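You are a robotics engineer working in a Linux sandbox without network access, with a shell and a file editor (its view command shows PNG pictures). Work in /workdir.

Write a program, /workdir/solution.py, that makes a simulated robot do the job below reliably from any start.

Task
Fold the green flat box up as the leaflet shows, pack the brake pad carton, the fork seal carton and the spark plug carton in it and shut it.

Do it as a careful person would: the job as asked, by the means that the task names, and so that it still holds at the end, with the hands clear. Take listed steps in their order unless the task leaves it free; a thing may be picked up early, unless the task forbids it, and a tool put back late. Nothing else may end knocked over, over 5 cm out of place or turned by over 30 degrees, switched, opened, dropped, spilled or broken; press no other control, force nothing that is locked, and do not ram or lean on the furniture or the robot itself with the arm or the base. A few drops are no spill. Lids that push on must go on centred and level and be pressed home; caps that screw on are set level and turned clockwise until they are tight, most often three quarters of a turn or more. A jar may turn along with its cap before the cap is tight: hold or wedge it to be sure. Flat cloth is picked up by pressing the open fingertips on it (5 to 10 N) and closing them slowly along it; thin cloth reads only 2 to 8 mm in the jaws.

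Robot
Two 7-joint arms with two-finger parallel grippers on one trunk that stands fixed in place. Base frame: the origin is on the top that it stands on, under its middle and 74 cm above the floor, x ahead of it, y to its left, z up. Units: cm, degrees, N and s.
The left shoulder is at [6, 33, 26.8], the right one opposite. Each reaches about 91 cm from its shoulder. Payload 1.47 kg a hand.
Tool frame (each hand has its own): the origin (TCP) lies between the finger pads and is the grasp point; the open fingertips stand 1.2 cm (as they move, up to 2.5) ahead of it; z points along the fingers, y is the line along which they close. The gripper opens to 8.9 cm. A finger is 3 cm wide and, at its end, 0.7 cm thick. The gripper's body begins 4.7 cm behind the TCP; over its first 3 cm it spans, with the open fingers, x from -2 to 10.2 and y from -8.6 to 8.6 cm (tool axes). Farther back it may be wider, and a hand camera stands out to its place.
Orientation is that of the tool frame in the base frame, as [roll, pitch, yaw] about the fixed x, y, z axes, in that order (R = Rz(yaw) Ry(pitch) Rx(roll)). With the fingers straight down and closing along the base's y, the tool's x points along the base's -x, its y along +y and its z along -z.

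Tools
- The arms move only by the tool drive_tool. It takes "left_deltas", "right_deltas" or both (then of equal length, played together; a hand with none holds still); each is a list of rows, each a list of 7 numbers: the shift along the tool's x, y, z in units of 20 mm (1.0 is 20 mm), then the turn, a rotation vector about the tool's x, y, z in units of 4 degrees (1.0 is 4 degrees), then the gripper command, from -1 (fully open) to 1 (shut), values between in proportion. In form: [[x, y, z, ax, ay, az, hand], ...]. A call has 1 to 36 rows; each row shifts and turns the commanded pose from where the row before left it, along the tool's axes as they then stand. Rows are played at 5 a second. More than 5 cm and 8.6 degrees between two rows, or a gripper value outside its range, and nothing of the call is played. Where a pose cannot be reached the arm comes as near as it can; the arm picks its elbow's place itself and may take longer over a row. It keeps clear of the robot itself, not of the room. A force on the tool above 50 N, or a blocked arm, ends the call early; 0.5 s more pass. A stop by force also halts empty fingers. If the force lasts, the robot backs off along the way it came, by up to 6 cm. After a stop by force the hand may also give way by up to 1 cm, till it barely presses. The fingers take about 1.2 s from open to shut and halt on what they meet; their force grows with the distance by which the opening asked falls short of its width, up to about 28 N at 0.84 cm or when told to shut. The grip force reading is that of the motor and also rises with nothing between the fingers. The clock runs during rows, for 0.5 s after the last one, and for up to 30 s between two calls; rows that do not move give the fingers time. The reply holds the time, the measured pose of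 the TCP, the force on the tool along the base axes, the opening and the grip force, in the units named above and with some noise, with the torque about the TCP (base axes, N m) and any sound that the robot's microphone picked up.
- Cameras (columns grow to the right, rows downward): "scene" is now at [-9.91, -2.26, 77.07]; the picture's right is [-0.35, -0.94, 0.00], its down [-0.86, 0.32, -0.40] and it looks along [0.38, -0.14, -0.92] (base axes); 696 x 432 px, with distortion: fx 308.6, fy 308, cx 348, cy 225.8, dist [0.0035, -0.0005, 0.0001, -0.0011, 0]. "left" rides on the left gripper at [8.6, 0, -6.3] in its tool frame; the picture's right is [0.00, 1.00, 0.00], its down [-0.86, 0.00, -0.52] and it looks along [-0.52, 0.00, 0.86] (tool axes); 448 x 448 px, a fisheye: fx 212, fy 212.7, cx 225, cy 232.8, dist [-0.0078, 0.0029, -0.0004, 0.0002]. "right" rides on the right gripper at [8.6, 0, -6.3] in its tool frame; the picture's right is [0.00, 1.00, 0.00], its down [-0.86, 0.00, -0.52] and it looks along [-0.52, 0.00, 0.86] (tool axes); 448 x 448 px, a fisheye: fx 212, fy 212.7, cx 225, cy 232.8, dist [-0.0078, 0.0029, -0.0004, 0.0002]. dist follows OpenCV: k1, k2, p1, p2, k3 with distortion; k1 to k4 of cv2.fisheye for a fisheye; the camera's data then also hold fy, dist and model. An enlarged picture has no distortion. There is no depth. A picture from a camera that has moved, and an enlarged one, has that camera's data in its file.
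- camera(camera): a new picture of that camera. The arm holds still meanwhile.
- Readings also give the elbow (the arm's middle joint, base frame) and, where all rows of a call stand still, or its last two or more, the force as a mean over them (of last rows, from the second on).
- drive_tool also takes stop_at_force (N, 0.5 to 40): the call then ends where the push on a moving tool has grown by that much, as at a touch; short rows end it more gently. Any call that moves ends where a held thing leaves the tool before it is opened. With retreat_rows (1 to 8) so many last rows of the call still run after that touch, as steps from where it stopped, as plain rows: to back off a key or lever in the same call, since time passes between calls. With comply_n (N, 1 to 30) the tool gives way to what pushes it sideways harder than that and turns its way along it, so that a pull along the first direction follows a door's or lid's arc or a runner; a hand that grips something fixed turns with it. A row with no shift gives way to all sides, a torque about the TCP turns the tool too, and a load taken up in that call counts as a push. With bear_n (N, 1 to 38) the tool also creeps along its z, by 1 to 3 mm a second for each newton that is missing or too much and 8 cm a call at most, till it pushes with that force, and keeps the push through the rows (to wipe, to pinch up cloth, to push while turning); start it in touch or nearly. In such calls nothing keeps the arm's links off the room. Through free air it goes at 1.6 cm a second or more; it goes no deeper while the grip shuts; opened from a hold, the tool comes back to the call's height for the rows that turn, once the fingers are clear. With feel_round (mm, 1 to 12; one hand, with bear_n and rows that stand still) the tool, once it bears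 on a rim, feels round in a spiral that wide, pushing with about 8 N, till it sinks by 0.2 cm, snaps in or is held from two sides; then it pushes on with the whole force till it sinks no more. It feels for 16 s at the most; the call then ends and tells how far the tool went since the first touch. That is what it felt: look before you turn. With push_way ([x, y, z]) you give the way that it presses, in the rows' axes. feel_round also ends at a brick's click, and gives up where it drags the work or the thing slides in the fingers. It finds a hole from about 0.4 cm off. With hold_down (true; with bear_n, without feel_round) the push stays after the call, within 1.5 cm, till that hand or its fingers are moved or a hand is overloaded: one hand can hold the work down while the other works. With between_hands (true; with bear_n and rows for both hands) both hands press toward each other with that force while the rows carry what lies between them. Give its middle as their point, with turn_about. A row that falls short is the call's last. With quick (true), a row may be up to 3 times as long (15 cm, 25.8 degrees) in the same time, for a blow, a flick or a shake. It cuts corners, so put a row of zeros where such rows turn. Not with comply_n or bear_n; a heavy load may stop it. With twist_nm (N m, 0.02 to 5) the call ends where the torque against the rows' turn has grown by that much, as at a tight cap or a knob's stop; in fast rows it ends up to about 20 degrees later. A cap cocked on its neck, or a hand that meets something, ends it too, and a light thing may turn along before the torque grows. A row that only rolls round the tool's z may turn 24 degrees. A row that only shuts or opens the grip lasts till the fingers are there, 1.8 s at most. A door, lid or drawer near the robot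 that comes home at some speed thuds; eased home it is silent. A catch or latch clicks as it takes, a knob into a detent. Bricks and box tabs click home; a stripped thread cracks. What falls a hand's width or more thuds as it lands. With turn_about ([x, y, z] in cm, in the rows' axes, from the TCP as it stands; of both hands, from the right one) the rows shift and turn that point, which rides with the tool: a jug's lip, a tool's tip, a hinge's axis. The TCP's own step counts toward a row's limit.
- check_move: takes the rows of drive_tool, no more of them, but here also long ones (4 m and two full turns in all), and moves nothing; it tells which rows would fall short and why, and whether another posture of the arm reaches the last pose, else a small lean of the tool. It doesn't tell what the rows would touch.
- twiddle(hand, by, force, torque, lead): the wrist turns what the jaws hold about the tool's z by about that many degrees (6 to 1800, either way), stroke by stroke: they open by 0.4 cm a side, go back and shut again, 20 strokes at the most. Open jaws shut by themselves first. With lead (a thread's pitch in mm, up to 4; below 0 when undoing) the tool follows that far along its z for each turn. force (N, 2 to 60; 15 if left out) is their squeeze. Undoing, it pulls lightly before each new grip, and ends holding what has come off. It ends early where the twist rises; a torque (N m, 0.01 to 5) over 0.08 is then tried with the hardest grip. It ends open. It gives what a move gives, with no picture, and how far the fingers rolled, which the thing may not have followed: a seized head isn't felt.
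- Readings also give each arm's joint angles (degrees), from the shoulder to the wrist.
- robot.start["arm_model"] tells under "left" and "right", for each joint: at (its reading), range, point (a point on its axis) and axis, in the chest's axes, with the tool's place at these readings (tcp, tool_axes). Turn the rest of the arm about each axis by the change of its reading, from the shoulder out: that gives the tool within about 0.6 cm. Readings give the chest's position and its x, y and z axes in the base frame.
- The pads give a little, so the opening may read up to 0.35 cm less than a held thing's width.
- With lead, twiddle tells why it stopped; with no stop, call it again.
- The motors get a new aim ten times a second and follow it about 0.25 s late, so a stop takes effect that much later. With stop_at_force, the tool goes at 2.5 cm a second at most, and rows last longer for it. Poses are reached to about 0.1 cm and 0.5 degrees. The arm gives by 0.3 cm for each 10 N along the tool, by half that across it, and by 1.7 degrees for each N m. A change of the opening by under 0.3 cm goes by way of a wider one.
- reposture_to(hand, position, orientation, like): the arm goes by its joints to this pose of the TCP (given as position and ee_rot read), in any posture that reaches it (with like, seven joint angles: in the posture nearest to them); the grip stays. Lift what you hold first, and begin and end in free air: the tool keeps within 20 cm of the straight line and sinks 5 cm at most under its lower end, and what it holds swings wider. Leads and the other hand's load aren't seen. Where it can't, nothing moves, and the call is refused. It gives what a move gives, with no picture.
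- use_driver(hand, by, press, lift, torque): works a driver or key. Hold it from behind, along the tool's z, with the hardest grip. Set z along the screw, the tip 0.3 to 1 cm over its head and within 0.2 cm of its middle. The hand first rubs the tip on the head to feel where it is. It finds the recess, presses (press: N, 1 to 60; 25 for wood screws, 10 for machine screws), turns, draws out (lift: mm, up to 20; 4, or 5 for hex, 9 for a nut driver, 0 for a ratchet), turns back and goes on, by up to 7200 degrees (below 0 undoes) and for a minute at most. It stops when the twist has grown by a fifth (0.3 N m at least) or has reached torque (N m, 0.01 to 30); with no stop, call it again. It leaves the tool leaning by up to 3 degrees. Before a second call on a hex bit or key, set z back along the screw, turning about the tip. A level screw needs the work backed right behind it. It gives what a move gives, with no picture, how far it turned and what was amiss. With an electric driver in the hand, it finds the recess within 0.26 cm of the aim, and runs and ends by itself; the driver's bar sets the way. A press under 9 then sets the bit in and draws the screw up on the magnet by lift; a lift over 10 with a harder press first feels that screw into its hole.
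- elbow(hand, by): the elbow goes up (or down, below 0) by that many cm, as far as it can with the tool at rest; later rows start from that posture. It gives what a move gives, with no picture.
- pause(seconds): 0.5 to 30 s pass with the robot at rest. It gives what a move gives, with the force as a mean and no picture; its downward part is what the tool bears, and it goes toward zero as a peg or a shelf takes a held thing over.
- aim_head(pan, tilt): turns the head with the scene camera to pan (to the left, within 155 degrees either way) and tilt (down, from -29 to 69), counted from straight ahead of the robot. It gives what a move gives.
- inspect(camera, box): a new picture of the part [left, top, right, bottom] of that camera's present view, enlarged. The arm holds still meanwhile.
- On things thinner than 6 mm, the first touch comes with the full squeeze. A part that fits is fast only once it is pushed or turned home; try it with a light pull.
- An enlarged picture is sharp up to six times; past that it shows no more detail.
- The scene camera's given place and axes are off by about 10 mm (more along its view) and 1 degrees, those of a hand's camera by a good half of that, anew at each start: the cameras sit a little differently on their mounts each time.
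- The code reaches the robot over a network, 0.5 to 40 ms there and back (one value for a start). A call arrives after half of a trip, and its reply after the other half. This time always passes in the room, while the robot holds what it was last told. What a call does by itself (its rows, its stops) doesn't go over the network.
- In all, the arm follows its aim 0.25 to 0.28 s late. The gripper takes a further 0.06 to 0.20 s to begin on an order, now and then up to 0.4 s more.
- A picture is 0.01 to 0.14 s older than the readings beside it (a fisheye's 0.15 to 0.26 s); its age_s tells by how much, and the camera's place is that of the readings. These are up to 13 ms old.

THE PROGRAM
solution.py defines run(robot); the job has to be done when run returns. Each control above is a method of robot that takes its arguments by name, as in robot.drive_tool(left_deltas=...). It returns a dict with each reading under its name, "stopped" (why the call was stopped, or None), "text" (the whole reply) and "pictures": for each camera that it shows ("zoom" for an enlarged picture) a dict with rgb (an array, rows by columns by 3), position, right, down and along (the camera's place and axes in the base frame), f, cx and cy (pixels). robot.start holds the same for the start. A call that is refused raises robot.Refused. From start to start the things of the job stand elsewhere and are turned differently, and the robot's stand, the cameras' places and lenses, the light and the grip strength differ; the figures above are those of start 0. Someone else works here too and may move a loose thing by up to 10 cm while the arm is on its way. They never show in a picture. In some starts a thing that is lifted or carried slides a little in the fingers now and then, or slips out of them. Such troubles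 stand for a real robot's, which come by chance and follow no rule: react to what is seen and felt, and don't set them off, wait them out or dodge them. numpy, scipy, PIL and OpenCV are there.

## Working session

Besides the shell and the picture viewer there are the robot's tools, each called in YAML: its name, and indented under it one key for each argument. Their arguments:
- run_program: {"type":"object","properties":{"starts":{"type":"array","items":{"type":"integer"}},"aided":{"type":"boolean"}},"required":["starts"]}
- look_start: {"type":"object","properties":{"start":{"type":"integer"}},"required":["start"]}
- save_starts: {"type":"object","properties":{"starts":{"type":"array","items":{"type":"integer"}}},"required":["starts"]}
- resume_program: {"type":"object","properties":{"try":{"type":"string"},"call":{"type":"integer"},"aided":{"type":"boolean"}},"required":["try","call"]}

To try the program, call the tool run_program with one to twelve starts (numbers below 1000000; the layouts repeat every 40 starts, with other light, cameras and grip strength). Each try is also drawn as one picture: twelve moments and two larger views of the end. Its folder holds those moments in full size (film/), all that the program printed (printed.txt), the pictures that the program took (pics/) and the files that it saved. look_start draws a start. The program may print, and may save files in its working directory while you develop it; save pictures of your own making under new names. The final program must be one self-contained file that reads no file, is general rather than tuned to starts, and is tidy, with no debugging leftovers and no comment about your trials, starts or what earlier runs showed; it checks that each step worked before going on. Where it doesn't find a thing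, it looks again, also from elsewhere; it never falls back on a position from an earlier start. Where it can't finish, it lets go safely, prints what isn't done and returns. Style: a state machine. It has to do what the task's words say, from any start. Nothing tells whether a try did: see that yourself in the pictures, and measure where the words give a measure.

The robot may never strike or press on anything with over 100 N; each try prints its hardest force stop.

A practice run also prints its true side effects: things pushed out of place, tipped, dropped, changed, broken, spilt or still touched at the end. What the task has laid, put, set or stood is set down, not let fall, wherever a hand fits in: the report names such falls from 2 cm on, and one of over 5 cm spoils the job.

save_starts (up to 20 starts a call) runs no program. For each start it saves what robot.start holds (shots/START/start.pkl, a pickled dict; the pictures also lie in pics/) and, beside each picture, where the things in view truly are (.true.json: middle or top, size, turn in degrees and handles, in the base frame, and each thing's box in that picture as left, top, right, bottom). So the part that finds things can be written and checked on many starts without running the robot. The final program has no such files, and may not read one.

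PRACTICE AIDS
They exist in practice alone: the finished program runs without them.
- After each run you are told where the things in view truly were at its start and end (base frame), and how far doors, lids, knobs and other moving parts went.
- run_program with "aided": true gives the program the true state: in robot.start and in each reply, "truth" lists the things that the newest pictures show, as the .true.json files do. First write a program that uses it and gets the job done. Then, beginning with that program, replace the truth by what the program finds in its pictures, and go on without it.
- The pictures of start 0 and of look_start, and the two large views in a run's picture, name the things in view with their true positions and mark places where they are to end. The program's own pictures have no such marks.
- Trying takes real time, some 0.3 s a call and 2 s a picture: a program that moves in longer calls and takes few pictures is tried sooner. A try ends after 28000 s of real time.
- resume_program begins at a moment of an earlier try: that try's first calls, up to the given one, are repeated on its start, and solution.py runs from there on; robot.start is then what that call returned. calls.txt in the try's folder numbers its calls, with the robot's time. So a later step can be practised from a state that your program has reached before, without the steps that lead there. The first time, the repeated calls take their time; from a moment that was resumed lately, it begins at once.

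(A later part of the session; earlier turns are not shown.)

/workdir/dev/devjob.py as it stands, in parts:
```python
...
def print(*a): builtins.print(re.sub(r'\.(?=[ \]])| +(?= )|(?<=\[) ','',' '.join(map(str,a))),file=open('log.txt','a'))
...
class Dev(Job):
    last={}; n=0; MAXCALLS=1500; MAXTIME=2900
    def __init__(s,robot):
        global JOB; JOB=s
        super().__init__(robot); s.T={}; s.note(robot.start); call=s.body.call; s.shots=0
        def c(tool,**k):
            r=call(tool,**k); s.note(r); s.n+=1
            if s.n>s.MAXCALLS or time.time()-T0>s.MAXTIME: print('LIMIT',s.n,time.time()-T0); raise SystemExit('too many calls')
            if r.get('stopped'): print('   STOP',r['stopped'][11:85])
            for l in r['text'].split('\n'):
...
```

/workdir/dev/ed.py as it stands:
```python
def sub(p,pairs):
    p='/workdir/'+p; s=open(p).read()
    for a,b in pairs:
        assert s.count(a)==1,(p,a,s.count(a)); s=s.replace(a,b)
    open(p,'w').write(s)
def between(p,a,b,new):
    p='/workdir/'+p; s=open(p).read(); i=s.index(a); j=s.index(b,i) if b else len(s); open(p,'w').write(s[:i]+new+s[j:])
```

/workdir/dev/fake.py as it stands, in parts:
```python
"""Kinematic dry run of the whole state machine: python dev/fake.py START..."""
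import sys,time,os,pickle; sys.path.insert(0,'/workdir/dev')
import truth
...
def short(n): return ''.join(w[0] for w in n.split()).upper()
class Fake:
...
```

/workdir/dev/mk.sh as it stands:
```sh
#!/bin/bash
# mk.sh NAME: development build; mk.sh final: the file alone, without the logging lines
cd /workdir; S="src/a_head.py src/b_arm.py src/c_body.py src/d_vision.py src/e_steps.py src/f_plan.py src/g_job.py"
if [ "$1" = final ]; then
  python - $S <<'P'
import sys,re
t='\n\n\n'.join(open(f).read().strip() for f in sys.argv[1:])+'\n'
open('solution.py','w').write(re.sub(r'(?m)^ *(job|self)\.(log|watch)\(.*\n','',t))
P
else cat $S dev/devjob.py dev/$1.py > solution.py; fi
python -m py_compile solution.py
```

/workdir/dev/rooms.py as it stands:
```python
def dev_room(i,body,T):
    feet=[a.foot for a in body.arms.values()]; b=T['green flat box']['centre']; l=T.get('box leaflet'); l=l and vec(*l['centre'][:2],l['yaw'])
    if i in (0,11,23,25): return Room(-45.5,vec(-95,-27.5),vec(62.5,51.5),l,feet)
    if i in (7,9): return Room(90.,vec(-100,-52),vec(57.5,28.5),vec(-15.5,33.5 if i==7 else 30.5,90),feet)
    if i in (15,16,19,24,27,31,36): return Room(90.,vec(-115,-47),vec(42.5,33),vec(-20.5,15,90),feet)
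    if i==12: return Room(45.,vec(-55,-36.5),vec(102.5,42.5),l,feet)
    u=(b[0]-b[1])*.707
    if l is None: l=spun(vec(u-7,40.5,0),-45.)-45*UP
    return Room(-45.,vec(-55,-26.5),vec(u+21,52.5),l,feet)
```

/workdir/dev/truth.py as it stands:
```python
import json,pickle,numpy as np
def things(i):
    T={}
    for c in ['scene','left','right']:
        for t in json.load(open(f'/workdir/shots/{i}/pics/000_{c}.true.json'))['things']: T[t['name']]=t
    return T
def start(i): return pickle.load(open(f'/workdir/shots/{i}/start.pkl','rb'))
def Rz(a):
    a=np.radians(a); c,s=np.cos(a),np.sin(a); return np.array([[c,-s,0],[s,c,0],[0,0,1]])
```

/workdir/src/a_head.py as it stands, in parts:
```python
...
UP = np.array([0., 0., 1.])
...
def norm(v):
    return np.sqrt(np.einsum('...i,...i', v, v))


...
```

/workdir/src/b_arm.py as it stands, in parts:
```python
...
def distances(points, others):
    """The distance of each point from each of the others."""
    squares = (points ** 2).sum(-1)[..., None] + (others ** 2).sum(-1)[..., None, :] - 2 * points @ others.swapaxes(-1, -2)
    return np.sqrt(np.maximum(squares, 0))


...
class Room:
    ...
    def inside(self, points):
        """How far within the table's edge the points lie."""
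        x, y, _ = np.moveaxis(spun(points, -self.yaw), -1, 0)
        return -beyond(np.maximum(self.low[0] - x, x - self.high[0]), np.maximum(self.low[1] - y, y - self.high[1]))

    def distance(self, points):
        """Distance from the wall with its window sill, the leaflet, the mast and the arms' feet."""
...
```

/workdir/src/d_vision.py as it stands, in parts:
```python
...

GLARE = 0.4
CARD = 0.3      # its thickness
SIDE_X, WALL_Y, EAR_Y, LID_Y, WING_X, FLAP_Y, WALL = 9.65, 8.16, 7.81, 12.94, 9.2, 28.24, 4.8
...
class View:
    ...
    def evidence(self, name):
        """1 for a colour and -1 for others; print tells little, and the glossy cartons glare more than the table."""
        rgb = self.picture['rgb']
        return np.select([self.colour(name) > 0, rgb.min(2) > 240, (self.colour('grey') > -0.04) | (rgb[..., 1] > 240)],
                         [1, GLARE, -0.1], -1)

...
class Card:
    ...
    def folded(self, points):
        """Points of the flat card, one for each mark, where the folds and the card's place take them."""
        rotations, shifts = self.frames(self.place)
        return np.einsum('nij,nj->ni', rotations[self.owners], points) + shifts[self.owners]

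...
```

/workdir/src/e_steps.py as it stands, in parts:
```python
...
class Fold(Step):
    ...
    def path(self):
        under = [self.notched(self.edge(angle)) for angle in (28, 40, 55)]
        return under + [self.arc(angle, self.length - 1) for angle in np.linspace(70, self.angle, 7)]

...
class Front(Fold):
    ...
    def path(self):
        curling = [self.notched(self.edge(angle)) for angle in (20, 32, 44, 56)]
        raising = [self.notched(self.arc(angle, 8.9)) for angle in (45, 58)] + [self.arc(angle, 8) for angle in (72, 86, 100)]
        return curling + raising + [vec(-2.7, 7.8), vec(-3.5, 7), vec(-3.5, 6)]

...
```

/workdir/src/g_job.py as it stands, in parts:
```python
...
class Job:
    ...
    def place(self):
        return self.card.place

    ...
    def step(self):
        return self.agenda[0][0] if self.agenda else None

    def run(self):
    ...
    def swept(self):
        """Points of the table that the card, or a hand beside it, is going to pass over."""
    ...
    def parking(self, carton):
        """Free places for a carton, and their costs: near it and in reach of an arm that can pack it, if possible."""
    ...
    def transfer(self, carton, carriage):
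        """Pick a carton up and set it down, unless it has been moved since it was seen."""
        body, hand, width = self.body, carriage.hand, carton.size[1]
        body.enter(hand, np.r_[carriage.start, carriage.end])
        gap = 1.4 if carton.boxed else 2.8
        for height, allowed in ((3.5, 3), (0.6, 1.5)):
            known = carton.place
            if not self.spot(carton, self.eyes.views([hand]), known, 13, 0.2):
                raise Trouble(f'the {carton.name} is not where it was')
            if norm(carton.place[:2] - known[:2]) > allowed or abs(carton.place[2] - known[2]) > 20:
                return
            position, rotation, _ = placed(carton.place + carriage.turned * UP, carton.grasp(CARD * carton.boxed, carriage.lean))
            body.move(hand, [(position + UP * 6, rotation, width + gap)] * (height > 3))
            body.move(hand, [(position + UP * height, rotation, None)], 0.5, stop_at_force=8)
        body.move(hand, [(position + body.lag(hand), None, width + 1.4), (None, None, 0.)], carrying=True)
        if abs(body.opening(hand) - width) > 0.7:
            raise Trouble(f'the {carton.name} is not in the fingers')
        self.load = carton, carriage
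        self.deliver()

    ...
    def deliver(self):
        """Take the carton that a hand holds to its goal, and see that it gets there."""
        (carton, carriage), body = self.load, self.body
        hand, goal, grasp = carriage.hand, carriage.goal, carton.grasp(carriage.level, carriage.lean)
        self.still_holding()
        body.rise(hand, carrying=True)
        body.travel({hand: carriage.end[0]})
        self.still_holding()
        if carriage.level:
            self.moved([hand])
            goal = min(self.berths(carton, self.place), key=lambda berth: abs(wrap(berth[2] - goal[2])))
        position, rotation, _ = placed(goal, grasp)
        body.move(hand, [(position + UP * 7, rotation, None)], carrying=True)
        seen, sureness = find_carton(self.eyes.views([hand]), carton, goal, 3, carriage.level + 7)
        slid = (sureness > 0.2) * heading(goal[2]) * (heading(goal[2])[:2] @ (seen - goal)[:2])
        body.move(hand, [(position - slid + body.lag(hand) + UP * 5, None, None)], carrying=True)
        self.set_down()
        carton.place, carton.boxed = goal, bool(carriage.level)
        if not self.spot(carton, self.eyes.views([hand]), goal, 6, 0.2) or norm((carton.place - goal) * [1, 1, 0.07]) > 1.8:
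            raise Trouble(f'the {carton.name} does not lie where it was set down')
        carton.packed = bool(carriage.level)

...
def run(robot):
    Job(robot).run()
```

```bash
cd /workdir; export OMP_NUM_THREADS=1 OPENBLAS_NUM_THREADS=1; python - <<'E'
import sys; sys.path.insert(0,'/workdir/dev')
from ed import *
sub('src/d_vision.py',[("GLARE = 0.4\n",""),("[1, GLARE, -0.1]","[1, 0.4, -0.1]")])
sub('src/g_job.py',[("known, 13, 0.2)","known, 13, 0.3)"),("(sureness > 0.2) *","(sureness > 0.3) *"),("goal, 6, 0.2)","goal, 6, 0.3)")])
sub('dev/devjob.py',[("MAXTIME=2900","MAXTIME=3500")])
E
python dev/fake.py 9 3 2>&1 | cut -c1-420; dev/mk.sh none
```

```text
start 9 [26. 42. 58.] chart 0s: s:l[15. -6.] b:l[ 33. -30.] ->[38. 39. 58.].++++++ LS(4). RS(4). RFE(3) RBE(4) ->[38.  0.  8.] LFE(4). LBE(4). FW(1). RLW(3). ->[40. -9.  8.] LLW(4). LF(4). f:r s:l b:l L(4). | done 12 robot 590s calls 273 cpu 52s []
clear_way: no arm can set the brake pad carton aside
clear_way: no arm can set the brake pad carton aside
start 3 [ 52. -66. -40.] chart 0s: f:r[27. 24.] s:r[18. 15.] !! !! b:l[ 12. -12.] ->[ 34. -39. -40.].++++++ RS(3). ->[ 37. -39. -90.] LS(4). LFE(4). RFE(3). RBE(4). ->[ 34. -27.   0.] LBE(3). FW(1). LLW(4). RLW(3). LF(4). f:l s:r b:l L(4). | done 12 robot 687s calls 313 cpu 46s []
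```

```bash
cd /workdir; export OMP_NUM_THREADS=1 OPENBLAS_NUM_THREADS=1; cat > /tmp/y7.py <<'E'
exec(open('/workdir/dev/fake.py').read().split("if __name__")[0])
class D(Dry):
    def park(s,c):
        room=s.body.room; spots=np.stack(np.meshgrid(np.arange(12,76,3.),np.arange(-90,91,3.),[0.]),-1).reshape(-1,3)
        others=np.array([o.place[:2] for o in s.cartons if o is not c])
        parts=np.array([room.inside(spots)-5,room.distance(spots+UP)-8,distances(spots[:,:2],s.swept()).min(1)-8,distances(spots[:,:2],others).min(1)-12])
        f=parts.min(0); print(c.name,(f>-1).sum(),(f>-3).sum(),[tuple(x[:2]) for x in spots[f>-1]][:40])
        try: super().park(c)
        except Trouble: print([(short(a.name),b[[0,-1]]) for a,b in s.agenda if len(b)>1]); raise SystemExit
r=Fake(3); j=D(r); j.i=3; j.run()
E
python /tmp/y7.py | sed 's/np.float64//g; s/\.0//g' | cut -c1-700
```

```text
fork seal carton 45 71 [((12), (12)), ((12), (15)), ((15), (15)), ((18), (15)), ((12), (18)), ((15), (18)), ((18), (18)), ((21), (18)), ((12), (21)), ((15), (21)), ((18), (21)), ((21), (21)), ((24), (21)), ((18), (24)), ((21), (24)), ((24), (24)), ((27), (24)), ((18), (27)), ((21), (27)), ((24), (27)), ((27), (27)), ((30), (27)), ((21), (30)), ((24), (30)), ((27), (30)), ((30), (30)), ((33), (30)), ((21), (33)), ((24), (33)), ((27), (33)), ((30), (33)), ((21), (36)), ((24), (36)), ((27), (36)), ((18), (39)), ((21), (39)), ((24), (39)), ((18), (42)), ((21), (42)), ((12), (45))]
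spark plug carton 22 50 [((12), (12)), ((12), (15)), ((15), (15)), ((18), (15)), ((12), (18)), ((15), (18)), ((12), (21)), ((15), (21)), ((21), (36)), ((24), (36)), ((27), (36)), ((18), (39)), ((21), (39)), ((24), (39)), ((18), (42)), ((21), (42)), ((12), (45)), ((15), (45)), ((18), (45)), ((12), (48)), ((15), (48)), ((12), (51))]
brake pad carton 14 36 [((21), (36)), ((24), (36)), ((27), (36)), ((18), (39)), ((21), (39)), ((24), (39)), ((18), (42)), ((21), (42)), ((12), (45)), ((15), (45)), ((18), (45)), ((12), (48)), ((15), (48)), ((12), (51))]
[('LS', array([[ 52., -66., -40.],
       [ 31.,  -6., -40.]])), ('RFE', array([[ 31.,  -6., -40.],
       [ 34., -27.,   0.]]))]
```

```bash
cd /workdir; export OMP_NUM_THREADS=1 OPENBLAS_NUM_THREADS=1; python - <<'E'
import sys; sys.path.insert(0,'/workdir/dev')
from ed import *
between('src/g_job.py','    def parking(','        later = np.full','''    def parking(self, carton):
        """Free places for a carton, and their costs: near it and in reach of an arm that can pack it, if possible.

        Places that the card is going to pass over serve only to hand the carton on to the other arm."""
        room, box = self.body.room, next(corners[-1] for step, corners in self.agenda if not step.result)
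        spots = np.stack(np.meshgrid(np.arange(12, 76, 3.), np.arange(-72, 73, 3.), [0.]), -1).reshape(-1, 3)
        others = np.array([other.place * [1, 1, 0] for other in self.cartons if other is not carton])
        free = np.min([room.inside(spots) - 5, room.distance(spots + UP) - 8, distances(spots, others).min(1) - 11,
                       distances(spots, self.card.folded(self.card.marks)).min(1) - 9.5], 0)
        aside = distances(spots[:, :2], self.swept()).min(1) - 8
        fit = (free > -1) & (distances(spots, np.array(room.feet)).min(1) < 72)
        onward = distances(spots, spots[fit & (aside > 0)]).min(1, initial=99)
        costs = norm(spots[:, :2] - carton.place[:2]) / 60 + np.clip(2 - np.minimum(free, aside), 0, 3) / 2
        costs += (aside <= 0) * (8 + onward / 5)
        chosen = np.flatnonzero(fit & ((aside > 0) | (spots % 6 == 0).all(1)))
        places = np.concatenate([spots[chosen] + [0, 0, yaw] for yaw in range(0, 360, 45)])
''')
E
python dev/fake.py 3 2>&1 | cut -c1-420 & python dev/fake.py 15 2>&1 | cut -c1-420; wait; dev/mk.sh none
```

```text
start 15 [32. 23. 68.] chart 0s: f:r[ 24. -57.] s:r[ 36. -63.] b:r[ 12. -63.]+-++++ RS(1). ->[35.  2. 18.] LS(4). LFE(4). RFE(3). LBE(4). ->[ 35. -31.  28.] RBE(4). FW(1). RLW(3). ->[ 35. -28.  -2.] LLW(5). LF(4). f:r s:r b:r L(4). | done 12 robot 638s calls 293 cpu 49s []
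start 3 [ 52. -66. -40.] chart 0s: f:r[27. 24.] s:r[18. 15.] b:l[30. 12.] b:r[27. 36.] ->[ 31.  -6. -40.]. f:r[ 57. -27.] s:r[12. 12.]++++++ LS(3). ->[ 28.  -9. -20.] RS(4). LFE(3). LBE(4). RBE(3). ->[ 34. -27.   0.] RFE(4). FW(1). LLW(4). RLW(3). LF(4). f:l s:r b:l L(4). | done 12 robot 789s calls 370 cpu 62s []
```

run_program:
  starts: [2,3,23,12,49,11,25,16,24,33]
  aided: true

```text
start 2: the program ran to its end; ended at 1293 s after 840 calls; force stops 0; side effects: none; picture: runs/065_start2/film.png
truly, at the start (base frame, cm): green flat box middle [36.9, -56.5, 0.2], turned -44.0 degrees; brake pad carton middle [29.1, -39.1, 1.1], turned -152.0 degrees; green flat box inside top [37.1, -56.4, 0.3], turned -44.0 degrees; fork seal carton middle [57.0, -22.5, 1.0], turned -52.0 degrees; spark plug carton middle [44.6, -22.6, 1.2], turned -125.0 degrees; green flat box inner wall middle [25.7, -68.0, 0.2], turned to -0.0 degrees (shut 90.0, open 0.0); green flat box wall top middle [27.6, -66.1, 0.2], turned to -0.0 degrees (shut 90.0, open 0.0); green flat box left front ear middle [20.8, -55.8, 0.2], turned to -0.0 degrees (shut 90.0, open 0.0); green flat box front wall middle [29.5, -64.1, 0.2], turned to -0.0 degrees (shut 90.0, open 0.0); green flat box right front ear middle [38.0, -72.7, 0.2], turned to -0.0 degrees (shut 90.0, open 0.0); green flat box left side middle [28.3, -48.1, 0.2], turned to 0.0 degrees (shut 90.0, open 0.0); green flat box left lid wing middle [43.7, -33.9, 0.2], turned to 0.0 degrees (shut 90.0, open 0.0)
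truly, at the end (base frame, cm): green flat box inside top [33.3, -26.6, 0.3], turned -4.0 degrees; green flat box wall top middle [32.7, -34.6, 5.0], turned to 89.5 degrees (shut 90.0, open 0.0); green flat box front wall middle [32.7, -34.9, 2.6], turned to 89.4 degrees (shut 90.0, open 0.0); green flat box inner wall middle [32.8, -34.2, 2.6], turned to 89.6 degrees (shut 90.0, open 0.0); green flat box left side middle [23.7, -26.0, 2.6], turned to 89.7 degrees (shut 90.0, open 0.0); green flat box left lid wing middle [24.4, -25.6, 2.8], turned to 94.8 degrees (shut 90.0, open 0.0); green flat box lid middle [33.4, -26.0, 4.6], turned to 94.8 degrees (shut 90.0, open 0.0); green flat box right side middle [43.0, -27.5, 2.6], turned to 89.7 degrees (shut 90.0, open 0.0); green flat box back wall middle [34.0, -18.5, 2.6], turned to 87.6 degrees (shut 90.0, open 0.0)
truly, parts that move: green flat box inner wall turns from 90 (shut) to 0 (open) degrees: -0 at the start, -0.8 to 108.9 on the way, 89.6 at the end; green flat box wall top turns from 90 (shut) to 0 (open) degrees: -0 at the start, -0 to 95.6 on the way, 89.5 at the end; green flat box left front ear turns from 90 (shut) to 0 (open) degrees: -0 at the start, -27.9 to 146 on the way, 89.6 at the end; green flat box front wall turns from 90 (shut) to 0 (open) degrees: -0 at the start, -0 to 90.8 on the way, 89.4 at the end; green flat box right front ear turns from 90 (shut) to 0 (open) degrees: -0 at the start, -26.7 to 143.8 on the way, 89.6 at the end; green flat box left side turns from 90 (shut) to 0 (open) degrees: 0 at the start, 0 to 146.6 on the way, 89.7 at the end; green flat box left lid wing turns from 90 (shut) to 0 (open) degrees: 0 at the start, 0 to 160.5 on the way, 94.8 at the end;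 green flat box lid flap turns from 90 (shut) to 0 (open) degrees: 0 at the start, 0 to 111.9 on the way, 84.9 at the end

start 3: the program ran to its end; ended at 1184 s after 805 calls; force stops 0; side effects: none; picture: runs/065_start3/film.png
truly, at the start (base frame, cm): green flat box middle [52.4, -65.6, 0.2], turned -40.0 degrees; brake pad carton middle [37.0, -27.9, 1.1], turned -156.0 degrees; green flat box inside top [52.5, -65.5, 0.3], turned -40.0 degrees; fork seal carton middle [49.3, -27.8, 1.0], turned 72.0 degrees; spark plug carton middle [34.3, -40.5, 1.2], turned 72.0 degrees; green flat box left back ear middle [49.9, -49.8, 0.2], turned to 0.0 degrees (shut 90.0, open 0.0); green flat box left side middle [43.1, -57.8, 0.2], turned to 0.0 degrees (shut 90.0, open 0.0); green flat box left lid wing middle [57.4, -42.5, 0.2], turned to 0.0 degrees (shut 90.0, open 0.0); green flat box left front ear middle [36.2, -66.0, 0.2], turned to -0.0 degrees (shut 90.0, open 0.0); green flat box back wall middle [59.2, -57.5, 0.2], turned to -0.0 degrees (shut 90.0, open 0.0); green flat box lid middle [65.7, -49.8, 0.2], turned to 0.0 degrees (shut 90.0, open 0.0); green flat box front wall middle [45.5, -73.7, 0.2], turned to -0.0 degrees (shut 90.0, open 0.0); green flat box wall top middle [43.8, -75.8, 0.2], turned to -0.0 degrees (shut 90.0, open 0.0); green flat box inner wall middle [42.0, -77.8, 0.2], turned to -0.0 degrees (shut 90.0, open 0.0); green flat box lid flap middle [71.8, -42.5, 0.2], turned to 0.0 degrees (shut 90.0, open 0.0); green flat box right back ear middle [68.4, -65.3, 0.2], turned to 0.0 degrees (shut 90.0, open 0.0)
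truly, at the end (base frame, cm): green flat box inside top [35.1, -23.7, 0.3], turned -119.0 degrees; green flat box lid middle [35.6, -24.0, 4.6], turned to 94.9 degrees (shut 90.0, open 0.0); green flat box right side middle [30.2, -32.1, 2.6], turned to 89.7 degrees (shut 90.0, open 0.0); green flat box wall top middle [28.1, -19.8, 4.9], turned to 91.3 degrees (shut 90.0, open 0.0); green flat box back wall middle [42.2, -27.7, 2.6], turned to 87.5 degrees (shut 90.0, open 0.0); green flat box inner wall middle [28.5, -20.0, 2.6], turned to 87.8 degrees (shut 90.0, open 0.0); green flat box front wall middle [27.8, -19.6, 2.6], turned to 89.4 degrees (shut 90.0, open 0.0); green flat box left side middle [39.7, -15.2, 2.6], turned to 89.7 degrees (shut 90.0, open 0.0)
truly, parts that move: green flat box left back ear turns from 90 (shut) to 0 (open) degrees: 0 at the start, -28.1 to 158 on the way, 89.4 at the end; green flat box left side turns from 90 (shut) to 0 (open) degrees: 0 at the start, 0 to 146.8 on the way, 89.7 at the end; green flat box left lid wing turns from 90 (shut) to 0 (open) degrees: 0 at the start, 0 to 161.5 on the way, 94.9 at the end; green flat box left front ear turns from 90 (shut) to 0 (open) degrees: -0 at the start, -28.1 to 146.2 on the way, 89.6 at the end; green flat box back wall turns from 90 (shut) to 0 (open) degrees: -0 at the start, -0.1 to 90.6 on the way, 87.5 at the end; green flat box lid turns from 90 (shut) to 0 (open) degrees: 0 at the start, -8.7 to 95 on the way, 94.9 at the end; green flat box front wall turns from 90 (shut) to 0 (open) degrees: -0 at the start, -0.1 to 90.7 on the way, 89.4 at the end; green flat box wall top turns from 90 (shut) to 0 (open) degrees: -0 at the start, -0 to 97.6 on the way, 91.3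 at the end

start 23: the program crashed; ended at 1692 s after 879 calls; force stops 3, the hardest at 69 N; side effects: order box front is still touched; order box inner is still touched; picture: runs/065_start23/film.png
truly, at the start (base frame, cm): green flat box middle [29.4, -33.4, 0.2], turned -34.0 degrees; brake pad carton middle [25.3, 3.2, 1.1], turned 61.0 degrees; green flat box inside top [29.4, -33.2, 0.3], turned -34.0 degrees; fork seal carton middle [8.9, -15.7, 1.0], turned -144.0 degrees; spark plug carton middle [12.0, -7.8, 1.2], turned -28.0 degrees; box leaflet middle [55.4, 0.6, 13.3], turned -41.0 degrees; green flat box lid flap middle [46.1, -8.2, 0.2], turned to 0.0 degrees (shut 90.0, open 0.0); green flat box lid middle [40.8, -16.2, 0.2], turned to 0.0 degrees (shut 90.0, open 0.0); green flat box right front ear middle [33.4, -49.0, 0.2], turned to -0.0 degrees (shut 90.0, open 0.0); green flat box left lid wing middle [31.8, -9.8, 0.2], turned to 0.0 degrees (shut 90.0, open 0.0); green flat box right lid wing middle [50.2, -22.1, 0.2], turned to 0.0 degrees (shut 90.0, open 0.0); green flat box right side middle [39.4, -40.1, 0.2], turned to 0.0 degrees (shut 90.0, open 0.0); green flat box back wall middle [35.2, -24.6, 0.2], turned to -0.0 degrees (shut 90.0, open 0.0); green flat box front wall middle [23.5, -42.2, 0.2], turned to -0.0 degrees (shut 90.0, open 0.0); green flat box left back ear middle [25.2, -18.0, 0.2], turned to 0.0 degrees (shut 90.0, open 0.0); green flat box wall top middle [22.0, -44.5, 0.2], turned to -0.0 degrees (shut 90.0, open 0.0)
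truly, at the end (base frame, cm): brake pad carton middle [24.0, 8.9, 1.1], turned 0.0 degrees; fork seal carton middle [11.7, 11.9, 1.0], turned 180.0 degrees; spark plug carton middle [30.2, 17.9, 1.2], turned -180.0 degrees; green flat box inner wall middle [-0.1, -62.0, 51.4], turned to 52.8 degrees (shut 90.0, open 0.0); green flat box front wall middle [-1.6, -64.3, 49.4], turned to 21.6 degrees (shut 90.0, open 0.0); green flat box wall top middle [-1.5, -64.1, 52.0], turned to 57.0 degrees (shut 90.0, open 0.0); green flat box right side middle [9.6, -65.3, 40.4], turned to 85.2 degrees (shut 90.0, open 0.0)
truly, parts that move: green flat box lid flap turns from 90 (shut) to 0 (open) degrees: 0 at the start, 0 to 1.4 on the way, 1.1 at the end; green flat box lid turns from 90 (shut) to 0 (open) degrees: 0 at the start, -0.2 to 6.1 on the way, 0.3 at the end; green flat box right front ear turns from 90 (shut) to 0 (open) degrees: -0 at the start, -25.2 to 147.1 on the way, 84.7 at the end; green flat box left lid wing turns from 90 (shut) to 0 (open) degrees: 0 at the start, -1 to 0.1 on the way, -0.6 at the end; green flat box right lid wing turns from 90 (shut) to 0 (open) degrees: 0 at the start, 0 to 0.1 on the way, 0 at the end; green flat box right side turns from 90 (shut) to 0 (open) degrees: 0 at the start, 0 to 145.3 on the way, 85.2 at the end; green flat box back wall turns from 90 (shut) to 0 (open) degrees: -0 at the start, -0.4 to 6.9 on the way, -0.2 at the end; green flat box front wall turns from 90 (shut) to 0 (open) degrees: -0 at the start, -0 to 90.7 on the way, 21.6 at the end
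too many calls

start 12: the program ran to its end; ended at 1288 s after 864 calls; force stops 0; side effects: none; picture: runs/065_start12/film.png
truly, at the start (base frame, cm): green flat box middle [64.2, 49.3, 0.2], turned 6.0 degrees; brake pad carton middle [39.4, 27.8, 1.1], turned -144.0 degrees; green flat box inside top [64.1, 49.5, 0.3], turned 6.0 degrees; fork seal carton middle [43.5, 44.0, 1.0], turned 59.0 degrees; spark plug carton middle [53.8, 24.9, 1.2], turned 116.0 degrees; green flat box left side middle [52.2, 48.1, 0.2], turned to 0.0 degrees (shut 90.0, open 0.0); green flat box left back ear middle [51.1, 58.5, 0.2], turned to 0.0 degrees (shut 90.0, open 0.0); green flat box left front ear middle [53.3, 37.4, 0.2], turned to -0.0 degrees (shut 90.0, open 0.0); green flat box left lid wing middle [51.0, 69.0, 0.2], turned to 0.0 degrees (shut 90.0, open 0.0); green flat box back wall middle [63.1, 59.8, 0.2], turned to -0.0 degrees (shut 90.0, open 0.0); box leaflet middle [33.1, 76.9, 13.3], turned 46.0 degrees; green flat box front wall middle [65.3, 38.8, 0.2], turned to -0.0 degrees (shut 90.0, open 0.0); green flat box wall top middle [65.5, 36.1, 0.2], turned to -0.0 degrees (shut 90.0, open 0.0); green flat box inner wall middle [65.8, 33.4, 0.2], turned to 0.0 degrees (shut 90.0, open 0.0); green flat box lid middle [62.0, 69.8, 0.2], turned to 0.0 degrees (shut 90.0, open 0.0); green flat box right side middle [76.2, 50.6, 0.2], turned to 0.0 degrees (shut 90.0, open 0.0)
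truly, at the end (base frame, cm): green flat box inside top [36.9, 29.0, 0.3], turned 176.0 degrees; green flat box wall top middle [37.5, 37.0, 5.0], turned to 87.9 degrees (shut 90.0, open 0.0); green flat box front wall middle [37.5, 37.4, 2.6], turned to 89.4 degrees (shut 90.0, open 0.0); green flat box inner wall middle [37.4, 36.7, 2.6], turned to 91.3 degrees (shut 90.0, open 0.0); green flat box right side middle [27.3, 29.9, 2.6], turned to 89.8 degrees (shut 90.0, open 0.0); green flat box right lid wing middle [27.9, 29.4, 2.8], turned to 95.5 degrees (shut 90.0, open 0.0); green flat box lid middle [36.8, 28.5, 4.6], turned to 94.4 degrees (shut 90.0, open 0.0); box leaflet middle [33.1, 76.9, 13.3], turned 46.0 degrees; green flat box back wall middle [36.3, 21.0, 2.6], turned to 88.0 degrees (shut 90.0, open 0.0); green flat box left side middle [46.5, 28.5, 2.6], turned to 89.7 degrees (shut 90.0, open 0.0)
truly, parts that move: green flat box left side turns from 90 (shut) to 0 (open) degrees: 0 at the start, 0 to 146.6 on the way, 89.7 at the end; green flat box left back ear turns from 90 (shut) to 0 (open) degrees: 0 at the start, -27.9 to 159.5 on the way, 91.7 at the end; green flat box left front ear turns from 90 (shut) to 0 (open) degrees: -0 at the start, -27.9 to 142.9 on the way, 89.6 at the end; green flat box left lid wing turns from 90 (shut) to 0 (open) degrees: 0 at the start, 0 to 161.1 on the way, 90.1 at the end; green flat box back wall turns from 90 (shut) to 0 (open) degrees: -0 at the start, -0.2 to 90.8 on the way, 88 at the end; green flat box front wall turns from 90 (shut) to 0 (open) degrees: -0 at the start, -0 to 90.7 on the way, 89.4 at the end; green flat box wall top turns from 90 (shut) to 0 (open) degrees: -0 at the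 start, -0 to 98 on the way, 87.9 at the end; green flat box inner wall turns from 90 (shut) to 0 (open) degrees: 0 at the start, -1 to 108.8 on the way, 91.3 at the end

start 49: the program ran to its end; ended at 1254 s after 845 calls; force stops 3, the hardest at 50 N; side effects: none; picture: runs/065_start49/film.png
truly, at the start (base frame, cm): green flat box middle [25.5, 42.3, 0.2], turned 58.0 degrees; brake pad carton middle [32.8, 13.6, 1.1], turned -35.0 degrees; green flat box inside top [25.4, 42.4, 0.3], turned 58.0 degrees; fork seal carton middle [4.8, 11.7, 1.0], turned -44.0 degrees; spark plug carton middle [24.2, 0.7, 1.2], turned -148.0 degrees; green flat box right side middle [32.0, 52.5, 0.2], turned to 0.0 degrees (shut 90.0, open 0.0); green flat box right front ear middle [41.1, 46.8, 0.2], turned to -0.0 degrees (shut 90.0, open 0.0); green flat box right back ear middle [23.1, 58.1, 0.2], turned to 0.0 degrees (shut 90.0, open 0.0); green flat box front wall middle [34.5, 36.7, 0.2], turned to -0.0 degrees (shut 90.0, open 0.0); green flat box wall top middle [36.8, 35.2, 0.2], turned to -0.0 degrees (shut 90.0, open 0.0); green flat box inner wall middle [39.1, 33.8, 0.2], turned to -0.0 degrees (shut 90.0, open 0.0); green flat box back wall middle [16.6, 47.9, 0.2], turned to -0.0 degrees (shut 90.0, open 0.0); green flat box right lid wing middle [13.7, 62.8, 0.2], turned to 0.0 degrees (shut 90.0, open 0.0); green flat box left side middle [19.1, 32.1, 0.2], turned to 0.0 degrees (shut 90.0, open 0.0); green flat box left front ear middle [28.2, 26.4, 0.2], turned to -0.0 degrees (shut 90.0, open 0.0); green flat box lid middle [8.1, 53.3, 0.2], turned to -0.0 degrees (shut 90.0, open 0.0)
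truly, at the end (base frame, cm): green flat box inside top [41.4, -14.6, 0.3], turned 6.0 degrees; green flat box wall top middle [42.2, -22.5, 5.0], turned to 89.3 degrees (shut 90.0, open 0.0); green flat box front wall middle [42.3, -22.9, 2.6], turned to 89.4 degrees (shut 90.0, open 0.0); green flat box inner wall middle [42.2, -22.2, 2.6], turned to 89.9 degrees (shut 90.0, open 0.0); green flat box back wall middle [40.5, -6.5, 2.6], turned to 87.6 degrees (shut 90.0, open 0.0); green flat box lid middle [41.3, -14.0, 4.6], turned to 94.9 degrees (shut 90.0, open 0.0); green flat box left side middle [31.8, -15.8, 2.6], turned to 89.7 degrees (shut 90.0, open 0.0); green flat box left lid wing middle [32.3, -15.3, 2.8], turned to 94.6 degrees (shut 90.0, open 0.0)
truly, parts that move: green flat box right side turns from 90 (shut) to 0 (open) degrees: 0 at the start, 0 to 145.6 on the way, 89.6 at the end; green flat box right front ear turns from 90 (shut) to 0 (open) degrees: -0 at the start, -26 to 147.7 on the way, 89.6 at the end; green flat box right back ear turns from 90 (shut) to 0 (open) degrees: 0 at the start, -25.9 to 163.3 on the way, 89.4 at the end; green flat box front wall turns from 90 (shut) to 0 (open) degrees: -0 at the start, -0 to 91.2 on the way, 89.4 at the end; green flat box wall top turns from 90 (shut) to 0 (open) degrees: -0 at the start, -0 to 98.2 on the way, 89.3 at the end; green flat box inner wall turns from 90 (shut) to 0 (open) degrees: -0 at the start, -0.9 to 109.1 on the way, 89.9 at the end; green flat box back wall turns from 90 (shut) to 0 (open) degrees: -0 at the start, -0.4 to 90.8 on the way, 87.6 at the end; green flat box right lid wing turns from 90 (shut) to 0 (open) degrees: 0 at the start, 0 to 161.5 on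 the way, 87.8 at the end

start 11: the program ran to its end; ended at 86 s after 58 calls; force stops 0; side effects: none; picture: runs/065_start11/film.png
truly, at the start (base frame, cm): green flat box middle [32.0, -32.4, 0.2], turned -69.0 degrees; brake pad carton middle [21.6, -6.3, 1.1], turned -16.0 degrees; green flat box inside top [32.1, -32.4, 0.3], turned -69.0 degrees; fork seal carton middle [9.3, -11.4, 1.0], turned -138.0 degrees; spark plug carton middle [20.8, 11.3, 1.2], turned 39.0 degrees; box leaflet middle [56.0, 2.9, 13.3], turned -45.0 degrees; green flat box left lid wing middle [47.5, -14.6, 0.2], turned to 0.0 degrees (shut 90.0, open 0.0); green flat box right side middle [36.3, -43.7, 0.2], turned to 0.0 degrees (shut 90.0, open 0.0); green flat box right back ear middle [46.1, -39.9, 0.2], turned to 0.0 degrees (shut 90.0, open 0.0); green flat box left back ear middle [37.4, -17.4, 0.2], turned to 0.0 degrees (shut 90.0, open 0.0); green flat box back wall middle [41.8, -28.6, 0.2], turned to -0.0 degrees (shut 90.0, open 0.0); green flat box right front ear middle [26.3, -47.6, 0.2], turned to -0.0 degrees (shut 90.0, open 0.0); green flat box right lid wing middle [55.5, -35.2, 0.2], turned to 0.0 degrees (shut 90.0, open 0.0); green flat box front wall middle [22.1, -36.3, 0.2], turned to -0.0 degrees (shut 90.0, open 0.0); green flat box lid middle [51.2, -25.0, 0.2], turned to 0.0 degrees (shut 90.0, open 0.0); green flat box lid flap middle [60.2, -21.6, 0.2], turned to 0.0 degrees (shut 90.0, open 0.0)
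truly, at the end (base frame, cm): green flat box middle [32.0, -32.4, 0.2], turned -69.0 degrees; brake pad carton middle [21.6, -6.3, 1.1], turned -16.0 degrees; green flat box inside top [32.1, -32.4, 0.3], turned -69.0 degrees; fork seal carton middle [9.3, -11.4, 1.0], turned -138.0 degrees; spark plug carton middle [20.8, 11.3, 1.2], turned 39.0 degrees; box leaflet middle [56.0, 2.9, 13.3], turned -45.0 degrees
truly, parts that move: green flat box left lid wing turns from 90 (shut) to 0 (open) degrees: 0 at the start, 0 to 0 on the way, 0 at the end; green flat box right side turns from 90 (shut) to 0 (open) degrees: 0 at the start, 0 to 0 on the way, 0 at the end; green flat box right back ear turns from 90 (shut) to 0 (open) degrees: 0 at the start, 0 to 0 on the way, 0 at the end; green flat box left back ear turns from 90 (shut) to 0 (open) degrees: 0 at the start, 0 to 0 on the way, 0 at the end; green flat box back wall turns from 90 (shut) to 0 (open) degrees: -0 at the start, -0 to -0 on the way, -0 at the end; green flat box right front ear turns from 90 (shut) to 0 (open) degrees: -0 at the start, -0 to -0 on the way, -0 at the end; green flat box right lid wing turns from 90 (shut) to 0 (open) degrees: 0 at the start, 0 to 0 on the way, 0 at the end; green flat box front wall turns from 90 (shut) to 0 (open) degrees: -0 at the start, -0 to -0 on the way, -0 at the end

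start 25: the program ran to its end; ended at 1064 s after 720 calls; force stops 0; side effects: none; picture: runs/065_start25/film.png
truly, at the start (base frame, cm): green flat box middle [29.5, -30.9, 0.2], turned -70.0 degrees; brake pad carton middle [11.2, 1.2, 1.1], turned -57.0 degrees; green flat box inside top [29.7, -30.8, 0.3], turned -70.0 degrees; fork seal carton middle [22.4, 0.8, 1.0], turned -43.0 degrees; spark plug carton middle [22.4, -13.6, 1.2], turned -141.0 degrees; green flat box right side middle [33.6, -42.2, 0.2], turned to 0.0 degrees (shut 90.0, open 0.0); box leaflet middle [55.1, 2.7, 13.3], turned -45.0 degrees; green flat box right back ear middle [43.5, -38.6, 0.2], turned to 0.0 degrees (shut 90.0, open 0.0); green flat box right front ear middle [23.5, -45.8, 0.2], turned to -0.0 degrees (shut 90.0, open 0.0); green flat box left lid wing middle [45.4, -13.3, 0.2], turned to 0.0 degrees (shut 90.0, open 0.0); green flat box right lid wing middle [53.0, -34.1, 0.2], turned to 0.0 degrees (shut 90.0, open 0.0); green flat box left back ear middle [35.3, -15.9, 0.2], turned to 0.0 degrees (shut 90.0, open 0.0); green flat box back wall middle [39.5, -27.3, 0.2], turned to -0.0 degrees (shut 90.0, open 0.0); green flat box front wall middle [19.6, -34.5, 0.2], turned to -0.0 degrees (shut 90.0, open 0.0); green flat box wall top middle [17.0, -35.4, 0.2], turned to -0.0 degrees (shut 90.0, open 0.0); green flat box left side middle [25.4, -19.5, 0.2], turned to 0.0 degrees (shut 90.0, open 0.0)
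truly, at the end (base frame, cm): green flat box back wall middle [34.4, -27.2, 2.6], turned to 87.6 degrees (shut 90.0, open 0.0); green flat box lid middle [35.7, -19.8, 4.6], turned to 94.9 degrees (shut 90.0, open 0.0); green flat box left side middle [45.3, -20.7, 2.6], turned to 89.7 degrees (shut 90.0, open 0.0); green flat box right lid wing middle [26.8, -18.0, 2.8], turned to 95.5 degrees (shut 90.0, open 0.0); green flat box wall top middle [37.1, -11.3, 5.0], turned to 89.3 degrees (shut 90.0, open 0.0); green flat box right side middle [26.3, -17.5, 2.6], turned to 89.7 degrees (shut 90.0, open 0.0); green flat box inner wall middle [37.1, -11.7, 2.6], turned to 89.8 degrees (shut 90.0, open 0.0); green flat box lid flap middle [37.0, -12.2, 2.3], turned to 84.8 degrees (shut 90.0, open 0.0); green flat box front wall middle [37.2, -11.0, 2.6], turned to 89.4 degrees (shut 90.0, open 0.0); box leaflet middle [55.1, 2.7, 13.3], turned -45.0 degrees
truly, parts that move: green flat box right side turns from 90 (shut) to 0 (open) degrees: 0 at the start, 0 to 147.1 on the way, 89.7 at the end; green flat box right back ear turns from 90 (shut) to 0 (open) degrees: 0 at the start, -28.9 to 161.4 on the way, 89.5 at the end; green flat box right front ear turns from 90 (shut) to 0 (open) degrees: -0 at the start, -29 to 142.8 on the way, 89.6 at the end; green flat box left lid wing turns from 90 (shut) to 0 (open) degrees: 0 at the start, 0 to 161 on the way, 90.4 at the end; green flat box right lid wing turns from 90 (shut) to 0 (open) degrees: 0 at the start, 0 to 162.9 on the way, 95.5 at the end; green flat box left back ear turns from 90 (shut) to 0 (open) degrees: 0 at the start, -35.5 to 158.2 on the way, 89.4 at the end; green flat box back wall turns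 from 90 (shut) to 0 (open) degrees: -0 at the start, -0.2 to 90.7 on the way, 87.6 at the end; green flat box front wall turns from 90 (shut) to 0 (open) degrees: -0 at the start, -0.1 to 90.5 on the way, 89.4 at the end

start 16: the program ran to its end; ended at 1143 s after 741 calls; force stops 1, the hardest at 50 N; side effects: none; picture: runs/065_start16/film.png
truly, at the start (base frame, cm): green flat box middle [31.8, 18.5, 0.2], turned 62.0 degrees; brake pad carton middle [25.7, -7.5, 1.1], turned -91.0 degrees; green flat box inside top [31.7, 18.6, 0.3], turned 62.0 degrees; fork seal carton middle [9.4, 2.2, 1.0], turned -58.0 degrees; spark plug carton middle [11.0, -6.0, 1.2], turned -2.0 degrees; green flat box right side middle [37.5, 29.2, 0.2], turned to 0.0 degrees (shut 90.0, open 0.0); green flat box right back ear middle [28.2, 34.1, 0.2], turned to 0.0 degrees (shut 90.0, open 0.0); green flat box right front ear middle [47.0, 24.1, 0.2], turned to -0.0 degrees (shut 90.0, open 0.0); green flat box left front ear middle [35.7, 2.8, 0.2], turned to -0.0 degrees (shut 90.0, open 0.0); green flat box front wall middle [41.2, 13.5, 0.2], turned to -0.0 degrees (shut 90.0, open 0.0); green flat box back wall middle [22.5, 23.5, 0.2], turned to -0.0 degrees (shut 90.0, open 0.0); green flat box wall top middle [43.6, 12.2, 0.2], turned to -0.0 degrees (shut 90.0, open 0.0); green flat box inner wall middle [46.0, 11.0, 0.2], turned to -0.0 degrees (shut 90.0, open 0.0); green flat box left side middle [26.2, 7.9, 0.2], turned to 0.0 degrees (shut 90.0, open 0.0); green flat box right lid wing middle [18.6, 38.1, 0.2], turned to 0.0 degrees (shut 90.0, open 0.0); green flat box lid middle [13.6, 28.2, 0.2], turned to 0.0 degrees (shut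 90.0, open 0.0)
truly, at the end (base frame, cm): green flat box inside top [35.2, -23.6, 0.3], turned 3.0 degrees; green flat box wall top middle [35.5, -31.6, 5.0], turned to 86.7 degrees (shut 90.0, open 0.0); green flat box front wall middle [35.5, -32.0, 2.6], turned to 89.4 degrees (shut 90.0, open 0.0); green flat box inner wall middle [35.5, -31.3, 2.6], turned to 92.5 degrees (shut 90.0, open 0.0); green flat box lid middle [35.1, -23.1, 4.6], turned to 94.8 degrees (shut 90.0, open 0.0); green flat box left side middle [25.5, -24.2, 2.6], turned to 89.7 degrees (shut 90.0, open 0.0); green flat box right side middle [44.8, -23.4, 2.6], turned to 89.7 degrees (shut 90.0, open 0.0); green flat box back wall middle [34.8, -15.5, 2.6], turned to 87.6 degrees (shut 90.0, open 0.0)
truly, parts that move: green flat box right side turns from 90 (shut) to 0 (open) degrees: 0 at the start, 0 to 144.9 on the way, 89.7 at the end; green flat box right back ear turns from 90 (shut) to 0 (open) degrees: 0 at the start, -24.1 to 169.5 on the way, 90.5 at the end; green flat box right front ear turns from 90 (shut) to 0 (open) degrees: -0 at the start, -24.2 to 142.8 on the way, 89.6 at the end; green flat box left front ear turns from 90 (shut) to 0 (open) degrees: -0 at the start, -30.2 to 142.9 on the way, 89.6 at the end; green flat box front wall turns from 90 (shut) to 0 (open) degrees: -0 at the start, -0.1 to 90.9 on the way, 89.4 at the end; green flat box back wall turns from 90 (shut) to 0 (open) degrees: -0 at the start, -0.1 to 90.8 on the way, 87.6 at the end; green flat box wall top turns from 90 (shut) to 0 (open) degrees: -0 at the start, -0 to 98.1 on the way, 86.7 at the end; green flat box inner wall turns from 90 (shut) to 0 (open) degrees: -0 at the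 start, -1 to 108.2 on the way, 92.5 at the end

start 24: the program ran to its end; ended at 1770 s after 1054 calls; force stops 0; side effects: none; picture: runs/065_start24/film.png
truly, at the start (base frame, cm): green flat box middle [23.8, 20.1, 0.2], turned 87.0 degrees; brake pad carton middle [10.7, -8.8, 1.1], turned 168.0 degrees; green flat box inside top [23.6, 20.1, 0.3], turned 87.0 degrees; fork seal carton middle [21.2, -13.0, 1.0], turned -74.0 degrees; spark plug carton middle [29.7, -1.4, 1.2], turned -178.0 degrees; green flat box left front ear middle [33.8, 7.5, 0.2], turned to -0.0 degrees (shut 90.0, open 0.0); green flat box inner wall middle [39.7, 19.2, 0.2], turned to 0.0 degrees (shut 90.0, open 0.0); green flat box right front ear middle [35.2, 31.5, 0.2], turned to -0.0 degrees (shut 90.0, open 0.0); green flat box wall top middle [37.1, 19.4, 0.2], turned to -0.0 degrees (shut 90.0, open 0.0); green flat box left side middle [23.1, 8.0, 0.2], turned to 0.0 degrees (shut 90.0, open 0.0); green flat box front wall middle [34.3, 19.5, 0.2], turned to -0.0 degrees (shut 90.0, open 0.0); green flat box right side middle [24.4, 32.1, 0.2], turned to 0.0 degrees (shut 90.0, open 0.0); green flat box left back ear middle [12.6, 8.6, 0.2], turned to 0.0 degrees (shut 90.0, open 0.0)
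truly, at the end (base frame, cm): green flat box middle [35.7, -28.3, 0.2], turned -3.0 degrees; green flat box inside top [35.7, -28.1, 0.3], turned -3.0 degrees; green flat box wall top middle [35.3, -36.2, 5.0], turned to 85.8 degrees (shut 90.0, open 0.0); green flat box front wall middle [35.3, -36.5, 2.6], turned to 89.4 degrees (shut 90.0, open 0.0); green flat box inner wall middle [35.3, -35.8, 2.6], turned to 93.4 degrees (shut 90.0, open 0.0); green flat box lid flap middle [35.3, -35.3, 2.3], turned to 84.8 degrees (shut 90.0, open 0.0); green flat box lid middle [35.8, -27.6, 4.6], turned to 94.9 degrees (shut 90.0, open 0.0); green flat box left lid wing middle [26.7, -27.3, 2.8], turned to 95.2 degrees (shut 90.0, open 0.0); green flat box left side middle [26.1, -27.8, 2.6], turned to 89.7 degrees (shut 90.0, open 0.0); green flat box right lid wing middle [44.9, -28.3, 2.8], turned to 90.2 degrees (shut 90.0, open 0.0); green flat box right side middle [45.4, -28.8, 2.6], turned to 89.7 degrees (shut 90.0, open 0.0); green flat box back wall middle [36.2, -20.1, 2.6], turned to 87.6 degrees (shut 90.0, open 0.0)
truly, parts that move: green flat box left front ear turns from 90 (shut) to 0 (open) degrees: -0 at the start, -27.9 to 144.9 on the way, 89.6 at the end; green flat box inner wall turns from 90 (shut) to 0 (open) degrees: 0 at the start, -1 to 108.4 on the way, 93.4 at the end; green flat box right front ear turns from 90 (shut) to 0 (open) degrees: -0 at the start, -47.2 to 143.5 on the way, 89.6 at the end; green flat box wall top turns from 90 (shut) to 0 (open) degrees: -0 at the start, -0 to 97 on the way, 85.8 at the end; green flat box left side turns from 90 (shut) to 0 (open) degrees: 0 at the start, 0 to 146.7 on the way, 89.7 at the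 end; green flat box front wall turns from 90 (shut) to 0 (open) degrees: -0 at the start, -0 to 90.5 on the way, 89.4 at the end; green flat box right side turns from 90 (shut) to 0 (open) degrees: 0 at the start, 0 to 151.4 on the way, 89.7 at the end; green flat box left back ear turns from 90 (shut) to 0 (open) degrees: 0 at the start, -27.9 to 158.1 on the way, 89.6 at the end

start 33: the program crashed; ended at 1712 s after 1096 calls; force stops 0; side effects: none; picture: runs/065_start33/film.png
truly, at the start (base frame, cm): green flat box middle [48.3, -64.9, 0.2], turned -75.0 degrees; brake pad carton middle [49.5, -15.5, 1.1], turned -108.0 degrees; green flat box inside top [48.5, -64.8, 0.3], turned -75.0 degrees; fork seal carton middle [36.7, -31.5, 1.0], turned 80.0 degrees; spark plug carton middle [36.5, -46.3, 1.2], turned 159.0 degrees; green flat box inner wall middle [32.9, -69.2, 0.2], turned to -0.0 degrees (shut 90.0, open 0.0); green flat box wall top middle [35.5, -68.4, 0.2], turned to -0.0 degrees (shut 90.0, open 0.0); green flat box front wall middle [38.1, -67.7, 0.2], turned to -0.0 degrees (shut 90.0, open 0.0); green flat box left front ear middle [34.7, -56.1, 0.2], turned to -0.0 degrees (shut 90.0, open 0.0); green flat box right front ear middle [41.2, -79.4, 0.2], turned to -0.0 degrees (shut 90.0, open 0.0); green flat box left side middle [45.1, -53.3, 0.2], turned to 0.0 degrees (shut 90.0, open 0.0); green flat box right side middle [51.5, -76.5, 0.2], turned to 0.0 degrees (shut 90.0, open 0.0)
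truly, at the end (base frame, cm): green flat box middle [45.1, -34.9, 0.2], turned -5.0 degrees; green flat box inside top [45.1, -34.8, 0.3], turned -5.0 degrees; fork seal carton middle [32.7, 18.0, 1.0], turned 0.0 degrees; spark plug carton middle [17.9, 9.0, 1.2], turned 135.0 degrees; green flat box inner wall middle [44.3, -45.2, 6.9], turned to 6.5 degrees (shut 90.0, open 0.0); green flat box wall top middle [44.2, -45.9, 4.3], turned to 48.0 degrees (shut 90.0, open 0.0); green flat box left back ear middle [38.5, -26.7, 2.8], turned to 93.8 degrees (shut 90.0, open 0.0); green flat box front wall middle [44.3, -44.5, 2.1], turned to 52.0 degrees (shut 90.0, open 0.0); green flat box right back ear middle [53.1, -27.7, 3.0], turned to 90.4 degrees (shut 90.0, open 0.0); green flat box left front ear middle [37.5, -42.5, 2.8], turned to 83.0 degrees (shut 90.0, open 0.0); green flat box right front ear middle [51.6, -43.7, 3.0], turned to 82.3 degrees (shut 90.0, open 0.0); green flat box left side middle [35.2, -34.1, 2.6], turned to 84.4 degrees (shut 90.0, open 0.0); green flat box back wall middle [45.9, -24.4, 0.2], turned to 0.0 degrees (shut 90.0, open 0.0); green flat box right side middle [55.1, -35.7, 2.5], turned to 80.2 degrees (shut 90.0, open 0.0); green flat box lid middle [46.7, -14.4, 0.2], turned to -0.0 degrees (shut 90.0, open 0.0); green flat box left lid wing middle [35.8, -13.2, 0.2], turned to 0.0 degrees (shut 90.0, open 0.0)
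truly, parts that move: green flat box inner wall turns from 90 (shut) to 0 (open) degrees: -0 at the start, -1.4 to 21.4 on the way, 6.5 at the end; green flat box wall top turns from 90 (shut) to 0 (open) degrees: -0 at the start, -0 to 94.8 on the way, 48 at the end; green flat box front wall turns from 90 (shut) to 0 (open) degrees: -0 at the start, -0.1 to 91.7 on the way, 52 at the end; green flat box left front ear turns from 90 (shut) to 0 (open) degrees: -0 at the start, -27.9 to 144.1 on the way, 83 at the end; green flat box right front ear turns from 90 (shut) to 0 (open) degrees: -0 at the start, -23.3 to 143.7 on the way, 82.3 at the end; green flat box left side turns from 90 (shut) to 0 (open) degrees: 0 at the start, 0 to 146.8 on the way, 84.4 at the end; green flat box right side turns from 90 (shut) to 0 (open) degrees: 0 at the start, 0 to 144.6 on the way, 80.2 at the end; green flat box left back ear turns from 90 (shut) to 0 (open) degrees: 0 at the start, -27.9 to 161 on the way, 93.8 at the end
too many calls
```

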